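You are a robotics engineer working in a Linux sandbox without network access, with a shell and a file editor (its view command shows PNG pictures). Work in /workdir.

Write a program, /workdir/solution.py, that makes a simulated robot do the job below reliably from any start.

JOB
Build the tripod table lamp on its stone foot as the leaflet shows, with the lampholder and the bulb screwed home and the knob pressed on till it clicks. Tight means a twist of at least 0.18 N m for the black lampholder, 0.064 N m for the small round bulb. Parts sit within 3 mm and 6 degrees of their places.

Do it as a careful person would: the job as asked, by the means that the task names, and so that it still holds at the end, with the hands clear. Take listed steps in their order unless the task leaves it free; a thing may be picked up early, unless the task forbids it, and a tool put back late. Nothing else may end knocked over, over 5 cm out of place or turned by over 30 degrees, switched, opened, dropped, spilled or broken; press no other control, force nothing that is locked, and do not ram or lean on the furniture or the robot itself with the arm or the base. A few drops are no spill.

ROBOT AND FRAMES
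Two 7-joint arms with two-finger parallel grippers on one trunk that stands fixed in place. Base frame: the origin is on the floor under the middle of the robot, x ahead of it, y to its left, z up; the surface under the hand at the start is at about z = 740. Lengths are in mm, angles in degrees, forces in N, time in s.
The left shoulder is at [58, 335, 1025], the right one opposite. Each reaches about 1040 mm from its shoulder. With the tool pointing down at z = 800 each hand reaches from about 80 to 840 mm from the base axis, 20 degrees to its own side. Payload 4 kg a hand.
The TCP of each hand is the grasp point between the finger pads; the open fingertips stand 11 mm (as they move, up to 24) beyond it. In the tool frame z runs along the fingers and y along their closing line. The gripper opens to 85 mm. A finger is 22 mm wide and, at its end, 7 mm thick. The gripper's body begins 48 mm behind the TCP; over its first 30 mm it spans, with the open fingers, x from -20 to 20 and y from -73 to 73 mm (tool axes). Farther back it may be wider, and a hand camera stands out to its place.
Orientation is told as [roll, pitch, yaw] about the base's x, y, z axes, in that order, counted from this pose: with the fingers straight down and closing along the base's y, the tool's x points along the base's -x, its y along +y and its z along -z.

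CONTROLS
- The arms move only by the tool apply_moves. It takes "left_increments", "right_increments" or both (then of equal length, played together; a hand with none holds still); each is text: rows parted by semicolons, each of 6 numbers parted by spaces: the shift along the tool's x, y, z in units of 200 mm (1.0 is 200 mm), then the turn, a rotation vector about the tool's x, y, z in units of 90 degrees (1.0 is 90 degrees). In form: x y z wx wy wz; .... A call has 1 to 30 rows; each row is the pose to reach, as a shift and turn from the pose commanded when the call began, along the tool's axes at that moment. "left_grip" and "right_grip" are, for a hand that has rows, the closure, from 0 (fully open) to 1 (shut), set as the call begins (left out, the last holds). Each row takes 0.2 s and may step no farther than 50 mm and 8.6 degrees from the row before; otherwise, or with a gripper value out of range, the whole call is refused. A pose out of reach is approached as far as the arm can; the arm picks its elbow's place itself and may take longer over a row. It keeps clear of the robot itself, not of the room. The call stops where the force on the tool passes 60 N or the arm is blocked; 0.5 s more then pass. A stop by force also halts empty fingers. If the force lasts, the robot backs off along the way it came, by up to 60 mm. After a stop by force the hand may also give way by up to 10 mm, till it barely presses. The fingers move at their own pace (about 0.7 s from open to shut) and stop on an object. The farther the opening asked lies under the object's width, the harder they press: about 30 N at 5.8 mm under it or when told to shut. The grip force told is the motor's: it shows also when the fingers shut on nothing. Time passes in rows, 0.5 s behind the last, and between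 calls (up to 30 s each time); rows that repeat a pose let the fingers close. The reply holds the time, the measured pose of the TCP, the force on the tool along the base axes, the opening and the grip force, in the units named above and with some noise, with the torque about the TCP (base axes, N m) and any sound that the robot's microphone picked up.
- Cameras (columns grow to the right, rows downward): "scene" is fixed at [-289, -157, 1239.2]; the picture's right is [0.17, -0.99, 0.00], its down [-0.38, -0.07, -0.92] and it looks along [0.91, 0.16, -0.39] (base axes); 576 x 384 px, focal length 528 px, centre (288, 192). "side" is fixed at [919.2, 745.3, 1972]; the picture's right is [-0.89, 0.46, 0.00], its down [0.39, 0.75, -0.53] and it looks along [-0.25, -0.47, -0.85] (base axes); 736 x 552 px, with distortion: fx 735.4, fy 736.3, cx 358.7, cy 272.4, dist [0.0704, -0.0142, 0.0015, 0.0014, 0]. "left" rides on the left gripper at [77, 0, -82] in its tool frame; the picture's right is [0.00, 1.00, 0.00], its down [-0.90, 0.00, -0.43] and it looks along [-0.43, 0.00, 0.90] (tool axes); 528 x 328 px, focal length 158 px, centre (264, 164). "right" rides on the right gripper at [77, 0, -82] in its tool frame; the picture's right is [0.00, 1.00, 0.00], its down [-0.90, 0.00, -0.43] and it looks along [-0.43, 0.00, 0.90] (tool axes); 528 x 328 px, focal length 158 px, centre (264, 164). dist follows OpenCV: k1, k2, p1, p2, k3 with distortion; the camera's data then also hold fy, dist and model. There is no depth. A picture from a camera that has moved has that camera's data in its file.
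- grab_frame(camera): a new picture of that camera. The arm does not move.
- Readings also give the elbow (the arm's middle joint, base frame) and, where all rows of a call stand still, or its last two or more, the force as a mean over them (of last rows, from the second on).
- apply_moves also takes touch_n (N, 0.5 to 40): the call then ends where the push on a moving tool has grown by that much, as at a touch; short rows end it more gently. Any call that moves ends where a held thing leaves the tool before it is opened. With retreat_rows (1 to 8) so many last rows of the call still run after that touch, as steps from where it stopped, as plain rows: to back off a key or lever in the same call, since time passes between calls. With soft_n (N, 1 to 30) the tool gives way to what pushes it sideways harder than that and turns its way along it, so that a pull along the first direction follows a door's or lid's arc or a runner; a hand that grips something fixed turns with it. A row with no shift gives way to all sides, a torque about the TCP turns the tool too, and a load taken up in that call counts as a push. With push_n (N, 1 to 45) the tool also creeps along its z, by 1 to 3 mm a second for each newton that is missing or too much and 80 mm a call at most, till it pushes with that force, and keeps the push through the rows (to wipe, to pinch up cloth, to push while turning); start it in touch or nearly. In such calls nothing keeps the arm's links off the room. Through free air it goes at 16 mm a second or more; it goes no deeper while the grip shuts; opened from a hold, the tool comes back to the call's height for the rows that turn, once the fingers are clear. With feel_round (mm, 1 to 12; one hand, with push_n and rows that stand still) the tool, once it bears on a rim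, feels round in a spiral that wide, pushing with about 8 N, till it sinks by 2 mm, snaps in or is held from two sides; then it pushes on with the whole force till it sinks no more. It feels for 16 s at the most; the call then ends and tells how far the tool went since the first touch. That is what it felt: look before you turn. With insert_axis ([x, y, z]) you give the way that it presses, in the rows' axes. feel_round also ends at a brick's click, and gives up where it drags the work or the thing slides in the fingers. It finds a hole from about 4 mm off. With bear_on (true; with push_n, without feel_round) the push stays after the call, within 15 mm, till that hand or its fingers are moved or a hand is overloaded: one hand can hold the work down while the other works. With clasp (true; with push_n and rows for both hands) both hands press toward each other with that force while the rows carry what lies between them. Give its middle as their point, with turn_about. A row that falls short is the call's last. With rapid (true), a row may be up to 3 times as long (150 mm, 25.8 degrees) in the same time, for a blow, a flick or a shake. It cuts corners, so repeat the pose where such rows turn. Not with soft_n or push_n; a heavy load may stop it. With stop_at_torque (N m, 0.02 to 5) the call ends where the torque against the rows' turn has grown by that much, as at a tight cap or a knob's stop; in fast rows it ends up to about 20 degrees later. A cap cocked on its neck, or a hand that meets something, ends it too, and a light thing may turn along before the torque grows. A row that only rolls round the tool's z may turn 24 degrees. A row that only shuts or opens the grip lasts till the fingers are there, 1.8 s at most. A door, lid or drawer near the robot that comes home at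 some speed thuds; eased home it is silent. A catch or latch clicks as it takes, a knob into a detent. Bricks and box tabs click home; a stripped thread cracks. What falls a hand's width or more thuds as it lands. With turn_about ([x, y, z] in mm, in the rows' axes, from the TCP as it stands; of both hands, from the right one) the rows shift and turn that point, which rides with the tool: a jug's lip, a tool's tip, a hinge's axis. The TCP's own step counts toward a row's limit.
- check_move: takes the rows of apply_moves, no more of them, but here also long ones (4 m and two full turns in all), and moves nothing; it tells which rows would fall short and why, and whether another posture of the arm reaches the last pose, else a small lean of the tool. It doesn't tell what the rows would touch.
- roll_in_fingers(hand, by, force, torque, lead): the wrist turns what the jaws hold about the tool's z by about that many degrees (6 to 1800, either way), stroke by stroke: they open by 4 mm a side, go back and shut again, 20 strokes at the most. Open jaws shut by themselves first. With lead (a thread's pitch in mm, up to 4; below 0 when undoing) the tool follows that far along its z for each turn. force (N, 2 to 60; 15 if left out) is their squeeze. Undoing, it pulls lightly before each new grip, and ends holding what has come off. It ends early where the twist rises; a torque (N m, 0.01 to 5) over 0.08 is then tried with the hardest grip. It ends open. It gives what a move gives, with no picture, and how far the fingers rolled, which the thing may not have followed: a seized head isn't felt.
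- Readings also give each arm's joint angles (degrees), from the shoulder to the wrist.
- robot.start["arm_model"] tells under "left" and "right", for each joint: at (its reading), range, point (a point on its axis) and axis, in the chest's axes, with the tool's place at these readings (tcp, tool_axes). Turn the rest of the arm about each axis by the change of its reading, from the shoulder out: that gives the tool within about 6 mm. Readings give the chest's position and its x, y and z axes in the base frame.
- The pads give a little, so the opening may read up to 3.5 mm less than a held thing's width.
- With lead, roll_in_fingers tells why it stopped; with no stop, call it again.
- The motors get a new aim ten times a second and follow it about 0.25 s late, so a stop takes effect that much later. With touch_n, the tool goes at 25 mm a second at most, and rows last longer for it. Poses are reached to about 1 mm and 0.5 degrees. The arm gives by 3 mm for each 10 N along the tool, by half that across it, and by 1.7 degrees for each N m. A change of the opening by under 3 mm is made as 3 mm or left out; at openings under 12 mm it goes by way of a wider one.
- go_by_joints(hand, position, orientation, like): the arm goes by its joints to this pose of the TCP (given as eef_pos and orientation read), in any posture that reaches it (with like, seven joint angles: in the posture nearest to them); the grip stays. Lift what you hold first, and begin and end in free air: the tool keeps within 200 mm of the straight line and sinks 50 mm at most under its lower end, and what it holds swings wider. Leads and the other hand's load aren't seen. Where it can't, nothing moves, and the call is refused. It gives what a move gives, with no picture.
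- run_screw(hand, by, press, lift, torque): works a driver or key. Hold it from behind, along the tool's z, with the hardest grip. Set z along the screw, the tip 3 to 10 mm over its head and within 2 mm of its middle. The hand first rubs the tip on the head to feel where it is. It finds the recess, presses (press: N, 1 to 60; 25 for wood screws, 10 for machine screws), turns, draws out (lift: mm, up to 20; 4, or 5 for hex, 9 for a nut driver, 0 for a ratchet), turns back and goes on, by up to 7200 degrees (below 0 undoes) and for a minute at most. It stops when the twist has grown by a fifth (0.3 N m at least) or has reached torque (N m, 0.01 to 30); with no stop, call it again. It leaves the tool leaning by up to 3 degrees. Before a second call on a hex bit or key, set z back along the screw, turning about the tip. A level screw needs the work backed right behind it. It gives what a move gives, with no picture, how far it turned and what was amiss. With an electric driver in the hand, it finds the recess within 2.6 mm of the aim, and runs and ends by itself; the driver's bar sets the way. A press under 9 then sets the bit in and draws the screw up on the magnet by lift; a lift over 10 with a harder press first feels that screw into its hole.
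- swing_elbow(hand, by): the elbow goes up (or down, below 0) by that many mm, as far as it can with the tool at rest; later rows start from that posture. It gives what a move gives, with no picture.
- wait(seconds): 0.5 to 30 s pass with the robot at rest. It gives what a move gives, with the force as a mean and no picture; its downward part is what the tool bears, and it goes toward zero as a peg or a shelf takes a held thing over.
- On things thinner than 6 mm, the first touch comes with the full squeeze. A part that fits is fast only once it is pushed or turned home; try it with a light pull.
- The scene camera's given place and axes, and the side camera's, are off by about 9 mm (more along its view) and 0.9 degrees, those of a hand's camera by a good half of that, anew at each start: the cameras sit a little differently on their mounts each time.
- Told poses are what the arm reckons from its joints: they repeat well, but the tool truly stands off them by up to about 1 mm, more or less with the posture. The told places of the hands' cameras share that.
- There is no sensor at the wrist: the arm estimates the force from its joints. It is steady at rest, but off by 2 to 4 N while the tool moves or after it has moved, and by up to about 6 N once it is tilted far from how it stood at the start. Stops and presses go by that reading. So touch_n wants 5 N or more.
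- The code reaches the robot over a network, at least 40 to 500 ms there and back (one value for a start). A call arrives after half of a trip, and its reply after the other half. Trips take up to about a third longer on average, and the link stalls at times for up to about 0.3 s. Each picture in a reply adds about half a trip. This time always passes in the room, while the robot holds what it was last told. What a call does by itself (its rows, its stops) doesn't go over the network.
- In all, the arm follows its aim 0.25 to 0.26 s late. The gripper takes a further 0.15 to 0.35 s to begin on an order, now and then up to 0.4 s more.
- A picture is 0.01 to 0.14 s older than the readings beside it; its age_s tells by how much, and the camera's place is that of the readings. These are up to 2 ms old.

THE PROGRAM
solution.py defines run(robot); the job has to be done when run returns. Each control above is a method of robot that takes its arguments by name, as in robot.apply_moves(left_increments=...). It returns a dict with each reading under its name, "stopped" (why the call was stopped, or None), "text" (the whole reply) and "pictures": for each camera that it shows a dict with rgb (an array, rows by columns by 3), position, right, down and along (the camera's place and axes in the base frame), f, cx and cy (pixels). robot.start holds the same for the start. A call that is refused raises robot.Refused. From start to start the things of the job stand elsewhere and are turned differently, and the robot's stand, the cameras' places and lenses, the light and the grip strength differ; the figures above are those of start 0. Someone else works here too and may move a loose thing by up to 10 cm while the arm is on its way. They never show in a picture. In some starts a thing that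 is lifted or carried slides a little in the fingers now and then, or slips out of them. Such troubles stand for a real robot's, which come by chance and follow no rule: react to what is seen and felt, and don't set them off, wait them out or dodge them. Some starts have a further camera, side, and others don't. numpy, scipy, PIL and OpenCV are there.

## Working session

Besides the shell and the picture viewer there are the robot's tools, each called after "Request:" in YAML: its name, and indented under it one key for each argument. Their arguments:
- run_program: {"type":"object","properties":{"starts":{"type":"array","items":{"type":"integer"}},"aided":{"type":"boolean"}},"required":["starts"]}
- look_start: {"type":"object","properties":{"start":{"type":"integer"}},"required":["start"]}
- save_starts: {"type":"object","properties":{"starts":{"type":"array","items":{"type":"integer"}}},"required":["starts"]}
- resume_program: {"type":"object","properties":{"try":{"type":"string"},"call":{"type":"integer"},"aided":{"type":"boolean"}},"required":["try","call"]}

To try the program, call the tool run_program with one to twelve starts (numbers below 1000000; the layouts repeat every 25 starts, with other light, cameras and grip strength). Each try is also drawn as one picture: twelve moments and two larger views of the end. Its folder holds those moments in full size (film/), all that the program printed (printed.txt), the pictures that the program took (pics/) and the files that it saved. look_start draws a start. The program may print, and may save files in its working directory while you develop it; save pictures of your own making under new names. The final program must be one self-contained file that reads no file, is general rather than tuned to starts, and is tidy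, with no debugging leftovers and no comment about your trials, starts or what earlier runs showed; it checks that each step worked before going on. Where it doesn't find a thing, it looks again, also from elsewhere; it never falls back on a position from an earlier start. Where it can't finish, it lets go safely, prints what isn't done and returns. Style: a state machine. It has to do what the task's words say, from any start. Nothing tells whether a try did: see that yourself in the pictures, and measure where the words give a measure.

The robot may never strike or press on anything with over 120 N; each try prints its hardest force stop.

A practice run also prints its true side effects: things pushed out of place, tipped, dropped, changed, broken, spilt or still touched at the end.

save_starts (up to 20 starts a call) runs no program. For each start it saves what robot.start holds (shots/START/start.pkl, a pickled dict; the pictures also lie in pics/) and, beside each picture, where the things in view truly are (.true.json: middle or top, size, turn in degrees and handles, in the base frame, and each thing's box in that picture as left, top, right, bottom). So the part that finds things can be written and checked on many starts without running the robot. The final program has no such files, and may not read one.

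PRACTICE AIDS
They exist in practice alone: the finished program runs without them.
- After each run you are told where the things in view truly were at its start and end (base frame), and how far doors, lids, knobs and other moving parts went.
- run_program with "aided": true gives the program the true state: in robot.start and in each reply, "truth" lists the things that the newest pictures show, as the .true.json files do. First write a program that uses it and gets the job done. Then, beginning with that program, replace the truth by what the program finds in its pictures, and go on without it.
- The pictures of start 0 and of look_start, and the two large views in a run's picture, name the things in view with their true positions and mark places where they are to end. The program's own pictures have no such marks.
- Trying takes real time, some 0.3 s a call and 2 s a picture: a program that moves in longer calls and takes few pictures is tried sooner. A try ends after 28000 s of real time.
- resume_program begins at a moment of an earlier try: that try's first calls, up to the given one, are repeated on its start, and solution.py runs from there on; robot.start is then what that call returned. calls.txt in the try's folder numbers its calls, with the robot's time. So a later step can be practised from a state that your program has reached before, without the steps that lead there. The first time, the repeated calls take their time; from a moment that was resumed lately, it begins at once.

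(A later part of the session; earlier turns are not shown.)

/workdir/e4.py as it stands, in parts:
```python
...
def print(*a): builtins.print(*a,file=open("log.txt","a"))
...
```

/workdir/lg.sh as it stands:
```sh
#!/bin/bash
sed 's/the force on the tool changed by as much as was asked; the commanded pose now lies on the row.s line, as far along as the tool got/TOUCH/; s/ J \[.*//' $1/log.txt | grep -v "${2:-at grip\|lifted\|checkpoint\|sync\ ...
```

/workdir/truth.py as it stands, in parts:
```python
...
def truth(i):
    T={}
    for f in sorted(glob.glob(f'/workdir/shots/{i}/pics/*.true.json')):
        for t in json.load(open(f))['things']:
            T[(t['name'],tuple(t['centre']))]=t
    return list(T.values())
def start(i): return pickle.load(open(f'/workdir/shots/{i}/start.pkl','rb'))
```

View /workdir/start0/pics/000_side.png

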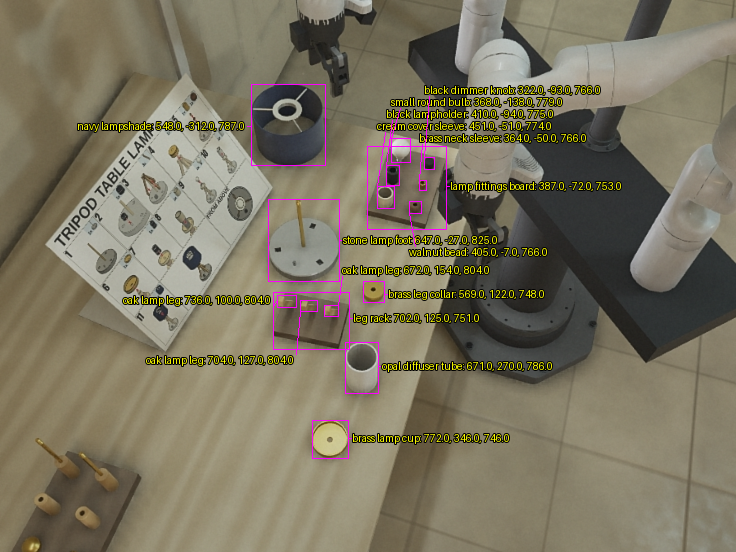

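View /workdir/start0/pics/000_scene.png

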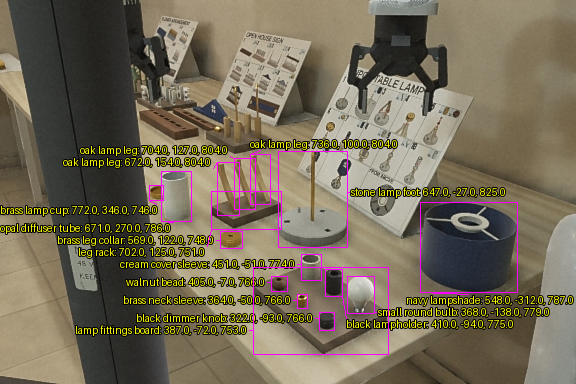

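```bash
cd /workdir; for f in x2.py x3.py x4.py; do echo "#### $f"; cat $f; done; cat h4.py; cat truth.py; cat g5.py
```

```text
#### x2.py
HAND=1
def sync(h):
    p=h.measured(h.aim.azimuth); e=Rotation.from_matrix(p.R@np.diag([-1.,1,-1])).as_euler('xyz',degrees=True)
    h.reply=h.robot.go_by_joints(hand=h.side,position=[float(x) for x in p.p],orientation=[float(x) for x in e],like=h.read('joint angles')); h.aim=p; note(h,'sync')
def job(B,h):
    calibrate(B,h)
    k=start_no()//25
    name='leg 0'
    h,grip,spin,path=B.plan(name,paths_for(B,name)[k:k+1] if k else paths_for(B,name)[:1],[h]); g=levelled(grip); log('plan',name,g.p,g.azimuth,g.tilt,spin,path[0].yaw)
    pick(B,name,h,grip,spin)
    path=aim_at(B,name,h,path); S=path[0].shifted(UP*14)
    def at(x,y,z): return h.pose_for(S*Frame((x,y,z),turn((0,1.0,0))))
    def off(): return S.into((h.tool*h.hold).p)
    B.move(h,h.pose_for(path[2]),at(0,0,10),step=10)
    def probe(x,y):
        B.move(h,at(x+2,y+2,10),step=4); B.move(h,at(x,y,6),at(x,y,2),step=2); o1=off(); f0=h.force
        s=h.follow([at(x,y,-4.5)],step=1.0,touch_n=9); o2=off(); f=(h.force-f0)@S.R
        log('probe',(x,y),'err',o1-(x,y,2),'before',o1,'after',o2,'F',f,'IN' if o2[2]<-2.8 else '',bool(s))
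        B.move(h,h.aim.shifted(UP*9),step=3)
    for x,y in [(0,0),(0,0),(.5,0),(-.5,0),(1,0),(-1,0),(0,.5),(0,-.5),(0,1),(0,-1),(0,0),(1.5,0),(-1.5,0),(0,1.5),(0,-1.5),(0,0),(2,0),(-2,0),(0,0)]: probe(x,y)
    B.move(h,at(10,0,20)); h.look(); sync(h); B.move(h,at(10,0,30)); note(h)
#### x3.py
def sync(h):
    p=h.measured(h.aim.azimuth); e=Rotation.from_matrix(p.R@np.diag([-1.,1,-1])).as_euler('xyz',degrees=True)
    h.reply=h.robot.go_by_joints(hand=h.side,position=[float(x) for x in p.p],orientation=[float(x) for x in e],like=h.read('joint angles')); h.aim=p; note(h,'sync')
def carried(h): return h.tool*h.hold
SEARCH=[(0,0),(1,0),(-1,0),(0,1),(0,-1),(1,1),(-1,-1),(1,-1),(-1,1),(2,0),(-2,0),(0,2),(0,-2)]
def insert(B,h,entry,deep=5,pitch=0.9):
    for dx,dy in SEARCH:
        spot=entry*Frame((dx*pitch,dy*pitch,0)); bias=np.zeros(3)
        for z in (10,6,3):
            goal=spot.shifted(UP*z); B.move(h,h.pose_for(goal).shifted(bias),step=3); e=goal.p-carried(h).p; bias+=e
        f0=h.force
        s=h.follow([h.pose_for(spot.shifted(-UP*deep)).shifted(bias)],step=1.0,touch_n=7)
        o=entry.into(carried(h).p); log('try',(dx,dy),'lasterr',e,'bias',bias,'at',o,'dF',h.force-f0,bool(s))
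        if o[2]<-deep+1.5: return bias*[1,1,0]
        h.look()
        B.move(h,h.aim.shifted(UP*(12-o[2])),step=3)
    raise Trouble('no entry')
def down(B,h,z,touch=7,step=2.0):
    f0=h.force; s=h.follow([h.aim.shifted(UP*(z-height(B,h)))],step=step,touch_n=touch); note(h,'down %.1f dF %s off %s'%(height(B,h),h.force-f0,B.scene['foot'].frame.into(carried(h).p))); return s
def press(B,h,n,rows=4):
    h.play([h.aim]*rows,push_n=n,insert_axis=[float(x) for x in h.aim.R.T@-UP]); note(h,'press %.1f'%height(B,h)); h.aim=h.measured(h.aim.azimuth)
def leave(B,h,name,path,lift):
    f=carried(h); F=B.scene['foot'].frame
    release(B,h,name,path[0] if name.startswith('leg') or name=='knob' else Frame(np.r_[F.p[:2],f.p[2]],path[0].R))
    if name.startswith('leg'):
        B.move(h,h.aim.shifted(path[0].R[:,0]*4+UP*12),h.aim.shifted(path[0].R[:,0]*10+UP*45),step=8)
    else: B.move(h,h.aim.shifted(UP*lift),step=10)
    sync(h); h.look()
def step(B,name):
    h,grip,spin,path=B.plan(name,paths_for(B,name),[h for h in B.hands if h.mount.known]); g=levelled(grip); log('======== plan',name,h.side,g.p,g.azimuth,g.tilt,spin,path[0].yaw)
    pick(B,name,h,grip,spin)
    path=aim_at(B,name,h,path); F=B.scene['foot'].frame; P=part_of(name)
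    checkpoint(B,'over '+name,dict(used=USED,path=[(f.p,f.R) for f in path]))
    put(B,h,name,path)
def put(B,h,name,path):
    F=B.scene['foot'].frame; P=part_of(name); TAG[0]='put '+name
    def at(z): return path[0].shifted(UP*(F.p[2]+z-path[0].p[2]))
    if name=='knob':
        bias=np.zeros(3)
        for z in (46,41,37):
            B.move(h,h.pose_for(at(z)).shifted(bias),step=3); bias+=at(z).p-carried(h).p
        down(B,h,21); g=h.aim; leave(B,h,name,path,30)
        h.set_opening(0); edge=np.array([-PAD_HALF+2,0,finger_tip(0)]); top=path[0].p+UP*16
        over=Pose(top-g.R@edge,g.azimuth,g.tilt)
        B.move(h,over.shifted(UP*14),over.shifted(UP*5),step=5); note(h,'over knob')
        h.follow([over.shifted(-UP*6)],step=1,touch_n=6); note(h,'touch %.1f'%(h.tool.p[2]-over.p[2]))
        h.follow([over.shifted(-UP*40)],step=1.5,touch_n=38); note(h,'pressed %.1f'%(h.tool.p[2]-over.p[2]))
        B.move(h,over.shifted(UP*5),step=5)
        h.follow([over.shifted(-UP*6)],step=1,touch_n=6); note(h,'touch %.1f'%(h.tool.p[2]-over.p[2]))
        B.move(h,over.shifted(UP*25),step=8); h.look()
    elif name.startswith('leg'):
        USED.append(int(round((path[0].yaw-F.yaw)%360/60)*60))
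        B.move(h,h.pose_for(path[2]),h.pose_for(at(FOOT_TOP+14)),step=10)
        insert(B,h,at(FOOT_TOP)*Frame((0,0,0),turn((0,1.0,0)))); down(B,h,P.seat-2); h.look(); leave(B,h,name,path,40)
    elif name in('collar','bead','sleeve','cup'):
        insert(B,h,at(ROD_TOP),deep=12 if name=='collar' else 7); h.look(); down(B,h,P.seat-12); h.look(); leave(B,h,name,path,max(30,190-P.seat))
def job(B,h):
    if CK is None:
        calibrate(B,h)
    for name in ['knob','leg 0','leg 1','leg 2','collar','bead','sleeve','cup']:
        if name not in B.scene.fitted: step(B,name); checkpoint(B,name,dict(used=USED))
def run(robot):
    robot=Traced(robot); B=Bench(robot)
    if CK is None: B.scene=scene_from_truth(robot.start['truth'])
    else: USED[:]=restore(B,CK)['used']
    h=min(B.hands,key=lambda h:norm(h.shoulder-B.scene['foot'].frame.p))
    try: job(B,h)
    except Exception: log(traceback.format_exc())
    dump()
#### x4.py
def look_top(B,h,name):
    v=h.look(); t=B.scene[name]; F=B.scene['foot'].frame
    t2=Thing(name,t.frame); fit([v],{t2:(.3,.3,5,0,0,0)},(3,2,1.5),[]); log(name,'vision z %.1f'%(t2.frame.p[2]-F.p[2]),support([v],t2))
def screw(B,h,name,lead,torque,force):
    for k in range(12):
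        h.reply=h.robot.roll_in_fingers(hand=h.side,by=360,force=force,torque=torque,lead=lead); note(h,'roll %.1f'%height(B,h))
        txt=[l for l in h.reply['text'].splitlines() if not l.startswith(('left_','right_','chest','t: ','left joints','right joints'))]; log(txt,h.read('torque'))
        h.aim=h.measured(h.aim.azimuth); look_top(B,h,name)
        if h.reply['stopped'] or any('twist' in l for l in txt): break
put0=put
def put(B,h,name,path):
    F=B.scene['foot'].frame; P=part_of(name); TAG[0]='put '+name
    def at(z): return path[0].shifted(UP*(F.p[2]+z-path[0].p[2]))
    def hover(top):
        bias=np.zeros(3)
        for z in (10,6,3):
            B.move(h,h.pose_for(at(top+z)).shifted(bias),step=3); bias+=at(top+z).p-carried(h).p
    if name=='holder':
        hover(ROD_TOP); h.look(); down(B,h,155,6,1.0); h.look(); checkpoint(B,'on holder',dict(used=USED,path=[(f.p,f.R) for f in path]))
        screw(B,h,name,1.0,0.22,30); leave(B,h,name,path,45)
    elif name=='bulb':
        hover(195); h.look(); down(B,h,165,6,1.0); h.look(); checkpoint(B,'on bulb',dict(used=USED,path=[(f.p,f.R) for f in path]))
        screw(B,h,name,2.8,0.078,15); leave(B,h,name,path,45)
    elif name in('cover','tube','shade'):
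        if name=='cover': insert(B,h,at(194.4),deep=7)
        else: hover({'tube':243,'shade':175}[name]) if name=='tube' else (hover(254),down(B,h,190,7,4),hover(170))
        h.look(); down(B,h,150); h.look(); leave(B,h,name,path,45)
    else: put0(B,h,name,path)
def job(B,h):
    for name in ['holder','cover','bulb','tube','shade']:
        if name not in B.scene.fitted: step(B,name); checkpoint(B,name,dict(used=USED))
from h3 import *
ims=[]
for run in sorted(glob.glob('runs/008_*')):
    i=int(run.split('start')[1]); W,M=load(run); T=tr(i)
    for h in M: seat_camera([v for v in W if v.side==h])
    print(run)
    for name in('board','rack'):
        t0=time.time(); c=T['foot'][0]
        F=scan(W,'laden '+name,area(c,480,6,740),np.arange(0,360,8),3)
        out=[]
        for s,f in F:
            t=Thing(name,f,SHAPES['laden '+name]); fit(W,{t:ON_TABLE_TURNING},(4,3,2))
            out.append('%.2f e%.0f %.0f sup %.2f/%d'%(s,norm(t.frame.p[:2]-T[name][0]),wrap(t.frame.yaw-T[name][1]),*support(W,t,slack=1.5)))
        print('  ',name,' | '.join(out),'%.1fs'%(time.time()-t0))
    v=min(W,key=lambda v:norm(v.project(np.r_[T['foot'][0],740])[0]-(264,140)))
    ims+=[v.rgb,(np.dstack([v.colour('oak'),v.colour('wood'),v.colour('walnut')])*255).astype(np.uint8),(np.dstack([v.colour('cream'),v.colour('white'),v.colour('black')])*255).astype(np.uint8)]
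mont(ims,3,1.1)
import json,glob,pickle,numpy as np
def truth(i):
    T={}
    for f in sorted(glob.glob(f'/workdir/shots/{i}/pics/*.true.json')):
        for t in json.load(open(f))['things']:
            T[(t['name'],tuple(t['centre']))]=t
    return list(T.values())
def start(i): return pickle.load(open(f'/workdir/shots/{i}/start.pkl','rb'))
from dev import *
W=loadk(sys.argv[1]); idx=eval(sys.argv[2]); 
box=eval(sys.argv[3]) if len(sys.argv)>3 else (164,110,364,310)
sc=float(sys.argv[4]) if len(sys.argv)>4 else 2.3
mont([W[i].rgb[box[1]:box[3],box[0]:box[2]] for i in idx],int(1900/((box[2]-box[0])*sc)),sc,labels=['%d %s'%(i,W[i].tag) for i in idx])
```

```bash
cd /workdir; ls runs; python3 - <<'E'
from truth import *
import numpy as np
for i in range(25):
    T=truth(i); s=start(i)
    d={}
    for t in T:
        k=next((k for k in('foot','rack','board','collar','cup','tube','shade','leaflet') if k in t['name']),None)
        if k: d[k]=t
    print(i,'side' if 'side' in s['pictures'] else '-',' '.join('%s(%d,%d)'%(k,*d[k]['centre'][:2]) for k in ('foot','rack','board','collar','cup','tube','shade','leaflet') if k in d), 'L',np.round(s['left_eef_pos']).astype(int),'R',np.round(s['right_eef_pos']).astype(int))
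E
```

```text
003_start7
004_start0
005_start0
006_start2
007_start3
007_start4
008_start14
008_start15
008_start17
008_start21
008_start24
009_start9
010_start9
011_start9
012_start9
013_start34
013_start59
013_start9
014_start34
014_start59
014_start9
015_start3
015_start9
016_start3
016_start9
017_start9
018_start9
019_start9
0 side foot(647,-27) rack(702,125) board(387,-72) collar(569,122) cup(772,346) tube(671,270) shade(548,-312) L [ 481  255 1046] R [ 516 -170 1035]
1 side foot(727,-220) rack(673,-17) board(394,-204) collar(800,80) cup(598,-82) tube(703,136) shade(546,-372) L [ 528  125 1023] R [ 421 -344 1096]
2 side foot(638,-82) rack(703,106) board(388,-163) collar(521,-6) cup(784,214) tube(778,-26) shade(538,-280) L [ 518  163 1019] R [ 482 -252 1055]
3 side foot(451,387) rack(429,546) board(278,198) collar(287,366) cup(252,568) tube(492,667) shade(481,200) L [ 472  585 1020] R [ 374   43 1072]
4 side foot(658,-109) board(433,-213) collar(578,-31) cup(615,66) tube(742,-222) shade(659,-388) L [ 447  106 1081] R [ 534 -371 1002]
5 side foot(643,-138) rack(572,41) board(343,-125) collar(757,56) cup(636,210) tube(496,-69) shade(524,-292) L [ 450   97 1078] R [ 463 -285 1093]
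6 side foot(481,340) rack(318,411) board(298,172) collar(287,309) cup(413,553) tube(343,655) shade(539,107) L [ 396  487 1098] R [ 372   58 1010]
7 side foot(440,386) rack(284,555) board(320,164) collar(499,631) cup(267,415) tube(562,525) shade(515,184) L [421 636 998] R [ 375   21 1044]
8 side foot(690,-93) rack(664,147) board(425,-52) collar(548,33) cup(720,247) tube(856,37) shade(585,-298) L [ 511  186 1036] R [ 498 -217 1050]
9 side foot(641,-141) rack(577,67) board(332,-127) collar(813,-47) cup(650,247) tube(773,69) shade(469,-283) L [ 437  143 1056] R [ 470 -336 1009]
10 side foot(494,356) rack(315,529) collar(509,530) cup(383,682) tube(275,385) shade(466,177) leaflet(714,461) L [ 478  551 1063] R [ 376    7 1039]
11 side foot(496,365) rack(316,428) board(303,186) collar(495,551) cup(417,651) tube(312,616) shade(589,148) L [ 360  539 1029] R [ 375   28 1071]
12 side foot(691,-73) board(389,-118) collar(790,6) cup(601,76) tube(818,222) shade(538,-239) leaflet(863,-224) L [ 483  251 1074] R [ 518 -272 1010]
13 side foot(656,-101) rack(663,136) board(421,-56) collar(600,48) cup(778,283) tube(805,-16) shade(549,-268) L [ 519  162 1005] R [ 499 -215 1019]
14 side foot(492,482) rack(294,506) board(307,201) collar(262,367) cup(284,625) tube(502,648) shade(532,171) L [ 416  468 1096] R [ 373   49 1066]
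15 side foot(750,-76) rack(682,138) board(443,-55) collar(880,-22) cup(781,230) tube(593,43) shade(555,-231) L [ 516  169 1004] R [ 426 -174 1079]
16 side foot(642,34) rack(595,281) board(377,28) collar(552,-56) cup(715,216) tube(770,352) shade(455,-144) L [ 500  368 1082] R [454 -74 998]
17 side foot(665,-24) rack(761,160) board(446,47) collar(689,280) cup(964,153) tube(573,210) shade(565,-234) L [ 525  343 1020] R [ 430 -164 1068]
18 side foot(662,31) rack(709,229) board(395,-4) collar(522,171) cup(854,278) tube(815,137) shade(522,-175) L [484 247 990] R [ 510 -188 1048]
19 side foot(465,352) rack(289,429) board(268,146) collar(505,470) cup(277,601) tube(445,683) shade(491,155) L [ 416  598 1008] R [ 454   71 1053]
20 side foot(609,13) rack(658,162) board(386,-77) collar(524,-114) cup(781,32) tube(535,209) shade(626,-264) L [ 477  260 1047] R [ 503 -206 1020]
21 side foot(424,340) rack(345,485) board(310,101) collar(277,355) cup(331,635) tube(472,575) shade(638,108) L [369 476 989] R [ 370   72 1072]
22 side foot(666,-49) rack(631,203) board(404,-22) collar(757,121) cup(787,273) tube(556,103) shade(499,-187) L [ 433  155 1094] R [ 436 -146 1074]
23 side foot(563,-126) rack(622,80) board(334,-195) collar(459,-47) cup(793,166) tube(783,-63) shade(474,-318) L [ 457   48 1002] R [ 442 -315 1094]
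24 side foot(632,-235) rack(633,35) board(446,-197) collar(560,-89) cup(751,-29) tube(835,120) shade(647,-498) L [ 535   93 1018] R [ 458 -292 1083]
```

```bash
cd /workdir; cat x1.py; cat h3.py; ./lg.sh runs/019_start9 | tail -50 | cut -c1-230
```

```text
def paths_for(B,name):
    F=B.scene['foot'].frame; P=part_of(name)
    if name=='knob': return [[F*standing(SHAFT_OUT,0,z) for z in (P.seat,SHAFT_TOP+25)]]
    if name.startswith('leg'):
        return [[F*standing(0,0,0,a)*standing(SOCKET_OUT+x,0,z) for x,z in((0,P.seat),(0,FOOT_TOP+6),(16,FOOT_TOP+20))] for a in SOCKET_ANGLES if a not in USED]
    top={'cover':195,'bulb':195,'tube':243,'shade':254}.get(name,ROD_TOP)
    return [[F*standing(0,0,z) for z in (P.seat,top+14)]]
USED=[]
def calibrate(B,h):
    F=B.scene['foot']; V=[]; TAG[0]='cal'
    for nm,tw,tilt,d,off in(('foot',-80,25,300,0),('foot',0,30,300,0),('foot',80,25,300,0),('board',70,0,200,0),('board',-70,10,200,0),('board',0,0,200,0)):
        p=B.scene[nm].frame.p; b=bearing(p-h.shoulder)
        V.append(B.look_down(h,p,b+tw,tilt,d))
    T=[t for t in B.scene.standing() if not t.name.startswith('leg') and t.name not in('knob','holder','cup')]
    fr={t:(30,30,1,0,0,30 if t.name in('foot','board','rack') else 0) for t in T}
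    seat_camera(V); log(h.mount.offset); fit(V,fr,(4,3,2),B.scene.standing(),mounts=[h.mount])
    fit(V,fr,(2,1.5,1.5),B.scene.standing(),mounts=[h.mount]); log('mount',h.side,h.mount.offset)
    for t in T: log(t.name,t.frame.p,t.frame.yaw,support(V,t,T))
def pick(B,name,h,grip,spin):
    t=B.scene[name]; P=part_of(name); TAG[0]='pick '+name
    g=levelled(spun(t.frame,spin)*grip)
    if abs(h.opening-P.wide)>3: h.set_opening(P.wide)
    leg=name.startswith('leg')
    V=[B.look_down(h,t.frame.out(LEG_HEAD) if leg else t.frame.p+UP*t.shape.height,g.azimuth,g.tilt,150)]
    B.travel(h,g.shifted(UP*25)); V.append(h.look())
    p0=t.frame.p.copy()
    if leg:
        Rk=B.scene['rack']; fit(V,{Rk:(30,30,.7,0,0,30)},(3,2,1.5,1.5),B.scene.standing()); t.frame=Rk.frame*RACK_SLOTS[int(name[-1])]
        t2=Thing(name,t.frame); fit(V,{t2:(.2,.2,.3,1,1,1)},(2,1.5,1.5),[],axes=t.frame.R); f=t.frame.inverse()*t2.frame; log('leg vs rack',f.p,turn_of(f.R))
    else: fit(V,{t:(30,30,.7,0,0,0)},(4,2,1.5,1.5),B.scene.standing())
    log(name,'seen',t.frame.p,t.frame.p-p0,turn_of(standing(0,0,0,-t.frame.yaw).R@t.frame.R),support(V,t,B.scene.standing()))
    g=levelled(spun(t.frame,spin)*grip)
    B.move(h,g.shifted(UP*20)); B.move(h,g,g,step=8); note(h,'at grip'); h.look()
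    h.set_opening(0); h.look(); note(h,'shut')
    t.frame=spun(t.frame,spin); h.load=t; h.hold=h.tool.inverse()*t.frame; h.hold.p[1]=0
    B.move(h,h.aim.shifted(UP*25),step=6); note(h,'lifted'); held(B,h)
def held(B,h):
    v=h.look(); t=h.load; f0=t.frame
    fit([v],{t:(2,.3,1,.2,2,0)},(3,2,1.5),[],axes=h.tool.R)
    log('held',(t.frame.p-f0.p)@h.tool.R,turn_of(h.tool.R.T@t.frame.R@f0.R.T@h.tool.R),support([v],t))
    return v
def aim_at(B,name,h,path):
    F=B.scene['foot']; TAG[0]='put '+name; rel=[F.frame.inverse()*f for f in path]
    g=h.pose_for(path[-1])
    V=[B.look_down(h,F.frame.p+UP*ROD_TOP if name in('collar','bead','sleeve','cup','holder') else path[0].p,g.azimuth,g.tilt,150)]
    B.travel(h,g); V.append(held(B,h)); p0=F.frame.p.copy(); y0=F.frame.yaw
    fit(V,{F:(30,30,1,0,0,30)},(3,2,1.5,1.5),B.scene.standing())
    log('foot',F.frame.p,F.frame.p-p0,F.frame.yaw-y0,support(V,F,B.scene.standing()))
    return [F.frame*r for r in rel]
def height(B,h): return (h.tool*h.hold).p[2]-B.scene['foot'].frame.p[2]
def lower(B,h,frame,touch=6,step=2.0):
    g=h.pose_for(frame); s=h.follow([g],step=step,touch_n=touch); note(h,'lower %.1f'%height(B,h)); return s
def release(B,h,name,frame):
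    h.set_opening(part_of(name).wide if not name.startswith('leg') else 17); note(h,'open')
    B.scene.fitted[name]=B.scene['foot'].frame.inverse()*frame; h.load=None; h.look()
def run(robot):
    robot=Traced(robot); B=Bench(robot); B.scene=scene_from_truth(robot.start['truth']); h=B.hands[HAND]
    try: job(B,h)
    except Exception: log(traceback.format_exc())
    dump()

def feel(B,h,width=3,push=8):
    ax=h.aim.R.T@-UP
    h.play([h.aim]*2,push_n=push,feel_round=width,insert_axis=[float(x) for x in ax]); note(h,'feel %.1f'%height(B,h))
    log([l for l in h.reply['text'].splitlines() if not l.startswith(('left','right_','chest'))])
from dev import *
KEY={'foot':'foot','rack':'rack','board':'board','collar':'collar','cup':'cup','tube':'tube','shade':'shade'}
def tr(i):
    d={}
    for t in truth(i%25):
        k=next((k for k in KEY if k in t['name']),None)
        if k: d[k]=(np.array(t['centre'][:2]),t['yaw'])
    return d
if __name__=='__main__':
  for run in sorted(glob.glob('runs/008_*')):
    i=int(run.split('start')[1]); W,M=load(run); T=tr(i)
    for h in M: seat_camera([v for v in W if v.side==h])
    print(run,[M[h].offset[:3] for h in M])
    for name in('foot','shade','tube','cup','collar','board','rack','leaflet'):
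        t0=time.time()
        c=(500,0) if name=='foot' else T['foot'][0]
        sp={'collar':5,'cup':5,'tube':4,'shade':6,'foot':8,'board':10,'rack':8,'leaflet':10}[name]
        yaws={'board':np.arange(0,180,12),'rack':np.arange(0,180,15),'leaflet':np.arange(0,360,5)}.get(name,(0,))
        F=scan(W,name,area(c,750 if name=='foot' else 480,sp,740),yaws,3)
        out=[]
        for s,f in F:
            t=Thing(name,f); fit(W,{t:ON_TABLE_TURNING if name in('board','rack','leaflet') else ON_TABLE},(4,3,2))
            out.append('%.2f e%.0f sup %.2f/%d'%(s,norm(t.frame.p[:2]-T[name][0]) if name in T else -1,*support(W,t,slack=1.5)))
        print('  ',name,' | '.join(out),'%.1fs'%(time.time()-t0), (F[0][1].p,F[0][1].yaw) if name=='leaflet' else '')
[141|8] down 160.7 dF [ 0.8 -2.6  1.7] off [  0.47   0.09 160.69] right p [ 636.7 -140.9  940.1] d [-0.17 -0.19  0.  ] F [ 0.3 -0.9  1.6] op 32.80 g 37.60 stop stopped in row 17 (right hand): TOUCH []
[148|11] ======== plan bulb right [ 0.    0.   58.14] 0.00 0.00 165.00 18.31
[153|13] bulb seen [ 315.2  -192.48  746.18] [0.13 0.19 0.29] [0. 0. 0.] (1.0, 64)
[157|15] shut right p [ 314.8 -193.1  805.2] d [-0.4  -0.62  0.88] F [ 0.4 -1.5  1.7] op 38.30 g 37.20 stop None []
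[159|16] held [-0.1  -0.02  0.23] [-0.01  0.08 -0.  ] (0.889939044605602, 22)
[165|18] held [-0.02  0.02  0.14] [ 0.01  0.01 -0.  ] (0.7929658568989146, 22)
[165|18] foot [ 641.67 -140.84  738.71] [ 1.39 -1.07  0.04] 0.21 (0.9371125946044921, 50)
[173|19] down 186.2 dF [ 0.5  0.  -0.6] off [ -0.75   0.3  186.17] right p [ 640.2 -140.6  983.9] d [-0.38 -0.11  0.  ] F [ 0.2 -0.3  0.8] op 38.30 g 37.00 stop stopped in row 19 (right hand): TOUCH []
[242|20] {'by': 1500, 'force': 20, 'torque': 0.1, 'lead': 2.8} ['fingers rolled: 890.0', 'strokes: 6'] az -151.9 op 56.90
[243|21] bulb vision z 180.2 (0.6797712051868439, 32)
[249|21] {'by': -12, 'force': 30, 'torque': 0.05} ['fingers rolled: -12.0', 'strokes: 1'] az -139.7 op 56.90
[275|21] {'by': 180, 'force': 20, 'torque': 0.079, 'lead': 2.8} ['fingers rolled: 180.0', 'strokes: 3'] az -139.8 op 57.20
[281|21] {'by': -12, 'force': 30, 'torque': 0.05} ['fingers rolled: -12.0', 'strokes: 1'] az -127.7 op 57.20
[303|21] {'by': 90, 'force': 20, 'torque': 0.1, 'lead': 2.8} ['fingers rolled: 11.0', 'strokes: 2', 'stopped: the twist at the wrist rose to the torque asked for'] az -153.8 op 56.90
[324|21] {'by': 90, 'force': 20, 'torque': 0.13, 'lead': 2.8} ['fingers rolled: 2.0', 'strokes: 2', 'stopped: the twist at the wrist rose to the torque asked for'] az -104.5 op 57.60
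[340|21] {'by': 90, 'force': 20, 'torque': 0.16, 'lead': 2.8} ['fingers rolled: 2.0', 'strokes: 2', 'stopped: the twist at the wrist rose to the torque asked for'] az -114.0 op 57.60
[355|21] {'by': 90, 'force': 20, 'torque': 0.2, 'lead': 2.8} ['fingers rolled: 2.0', 'strokes: 2', 'stopped: the twist at the wrist rose to the torque asked for'] az -122.0 op 57.20
[359|23] ======== plan tube right [-1.11  0.   88.29] 0.00 25.00 -60.00 18.52
[366|25] tube seen [772.63  68.26 739.61] [-0.65 -1.03  0.14] [0. 0. 0.] (0.9880952380952381, 168)
[370|27] shut right p [771.9  67.9 828. ] d [0.3  0.06 0.1 ] F [ 0.5 -2.   1. ] op 55.60 g 37.70 stop None []
[372|28] held [-0.67 -0.03 -0.41] [-0.03 -0.76  0.  ] (0.7770132877952174, 76)
[380|30] held [-0.55 -0.16 -0.65] [-0.05 -0.74  0.  ] (0.7245905527315643, 76)
[380|30] foot [ 640.6  -139.16  738.72] [-1.07  1.68  0.01] -2.19 (0.8429405909318191, 26)
[392|31] down 170.8 dF [0.7 1.6 0.2] off [  0.55   0.29 170.8 ] right p [ 640.3 -139.4  997.9] d [-0.32 -0.23  0.  ] F [1.  0.3 0.7] op 55.60 g 37.50 stop stopped in row 13 (right hand): TOUCH []
[399|34] ======== plan shade right [  2.4   -0.   104.07] 180.00 25.00 240.00 -118.67
[403|36] shade seen [ 469.57 -282.85  740.38] [-0.17  0.37 -0.26] [0. 0. 0.] (0.9936708860759493, 316)
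[407|38] shut right p [ 467.9 -280.8  844.1] d [-0.26  0.1  -0.35] F [1.9 0.6 1.4] op 61.90 g 37.70 stop None []
[409|39] held [ 0.96 -0.09  0.62] [-0.07  0.86  0.  ] (0.8983050847457628, 118)
[415|41] held [ 0.32 -0.08  0.32] [-0.08  0.23  0.  ] (0.9222063872773769, 118)
[415|41] foot [ 640.6  -139.16  738.72] [0. 0. 0.] 0.00 (0.0, 0)
[420|41] down 190.1 dF [-1.2  0.6 -0.9] off [  0.59   0.87 190.07] right p [ 640.1 -140.9 1032.5] d [-0.14  0.67 -0.13] F [-0.3  0.5  0.4] op 61.90 g 37.80 stop None []
[425|41] Traceback (most recent call last):
  File "solution.py", line 1305, in run
    try: job(B,h)
         ~~~^^^^^
  File "solution.py", line 1365, in job
                                   ~~~~^^^^^^^^
  File "solution.py", line 1272, in step
    put(B,h,name,path)
    ~~~^^^^^^^^^^^^^^^
  File "solution.py", line 1334, in put
    else: hover({'tube':243,'shade':175}[name]) if name=='tube' else (hover(254),down(B,h,190,7,4),hover(170))
                                                                                                   ~~~~~^^^^^
  File "solution.py", line 1325, in hover
    B.move(h,h.pose_for(at(top+z)).shifted(bias),step=3); bias+=at(top+z).p-carried(h).p
    ~~~~~~^^^^^^^^^^^^^^^^^^^^^^^^^^^^^^^^^^^^^^^^^^^^^^
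  File "solution.py", line 1066, in move
    raise Trouble("the %s hand was stopped: %s" % (hand.side, stopped))
<run_path>.Trouble: the right hand was stopped: fell short
```

```bash
cd /workdir; tail -22 runs/019_start9/trace.txt | cut -c1-260; ls runs/019_start9 runs/019_start9/film
```

```text
600 apply_moves {'right_increments': '1 rows -> [0. 0. 0. 0. 0. 0.]'}
      => t1088.4 p[623.7, -170.3, 1117.5] o[-0.2, 25.1, -119.0] F[1.1, -0.3, 0.3] T[0.02, 0.21, 0.26] op61.9 J[  1  27  -7  64 -18  75  57]
601 wait {'seconds': 0.5}
602 grab_frame #39
603 apply_moves {'right_increments': '1 rows -> [29.64  0.   13.82  0.    0.    0.  ]'}
      => t1090.8 p[639.5, -141.1, 1117.7] o[-0.1, 25.0, -119.0] F[-0.1, -0.6, 0.8] T[0.01, 0.06, 0.14] op61.9 J[  5  30  -7  59 -16  76  53]
604 wait {'seconds': 0.5}
605 grab_frame #40
606 apply_moves {'right_increments': '4 rows -> [-4.59 -0.    9.84  0.    0.   -0.  ]'}
      => t1093.7 p[639.4, -142.0, 1105.9] o[-0.1, 25.1, -119.0] F[-0.5, -0.2, 1.1] T[-0.21, -0.03, 0.02] op61.9 J[  4  30  -7  61 -17  74  54]
607 apply_moves {'right_increments': '2 rows -> [-1.24 -0.16  3.25  0.    0.    0.  ]'}
      => t1094.8 p[638.6, -141.4, 1102.8] o[-0.2, 25.1, -119.0] F[0.9, -0.6, 1.5] T[-0.24, 0.21, 0.11] op61.9 J[  4  30  -7  62 -17  73  54]
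608 apply_moves {'right_increments': '2 rows -> [-1.33  1.    3.1   0.    0.    0.  ]'}
      => t1095.8 p[640.1, -141.4, 1099.4] o[-0.2, 25.0, -119.0] F[0.9, -0.1, 1.3] T[-0.25, 0.23, 0.1] op61.9 J[  4  30  -7  62 -17  73  54]
609 apply_moves {'touch_n': 7, 'right_increments': '17 rows -> [-28.3    0.    60.69   0.     0.     0.  ]'}
      => t1099.8 p[640.1, -140.9, 1032.5] o[-0.2, 25.1, -119.0] F[-0.3, 0.5, 0.4] T[-0.2, -0.14, 0.04] op61.9 J[  4  31  -8  72 -18  62  58]
610 apply_moves {'right_increments': '4 rows -> [-4.63 -0.84  9.09  0.    0.    0.  ]'}
      => t1101.2 p[639.0, -141.7, 1022.4] o[-0.1, 25.1, -119.0] F[0.5, 0.2, -1.0] T[-0.09, -0.1, 0.17] op61.9 J[  3  32  -8  74 -18  60  58]
611 apply_moves {'right_increments': '2 rows -> [-1.52  0.34  3.67  0.    0.    0.  ]'}
      => t1102.3 p[640.4, -142.1, 1021.7] o[0.2, 25.3, -118.9] F[-1.1, -0.6, 3.9] T[-0.14, -0.26, 0.1] op61.9 J[  3  32  -8  74 -18  60  59]
612 apply_moves {'right_increments': '3 rows -> [-3.11 -1.58  5.48  0.    0.    0.  ]'}
      => t1103.5 p[639.5, -142.0, 1021.5] o[0.8, 25.7, -118.7] F[-1.2, -0.7, 10.0] T[-0.14, -0.45, 0.06] op61.9 J[  3  31  -8  75 -18  58  59]
runs/019_start9:
calls.txt
ck_bulb.pkl
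ck_cover.pkl
ck_on_bulb.pkl
ck_over_bulb.pkl
ck_over_cover.pkl
ck_over_shade.pkl
ck_over_tube.pkl
ck_tube.pkl
film
film.png
log.txt
pics
printed.txt
shots.pkl
solution.py
trace.txt

runs/019_start9/film:
00_664s.png
01_706s.png
02_747s.png
03_747s.png
04_788s.png
05_829s.png
06_895s.png
07_956s.png
08_1007s.png
09_1007s.png
10_1061s.png
11_1104s.png
```

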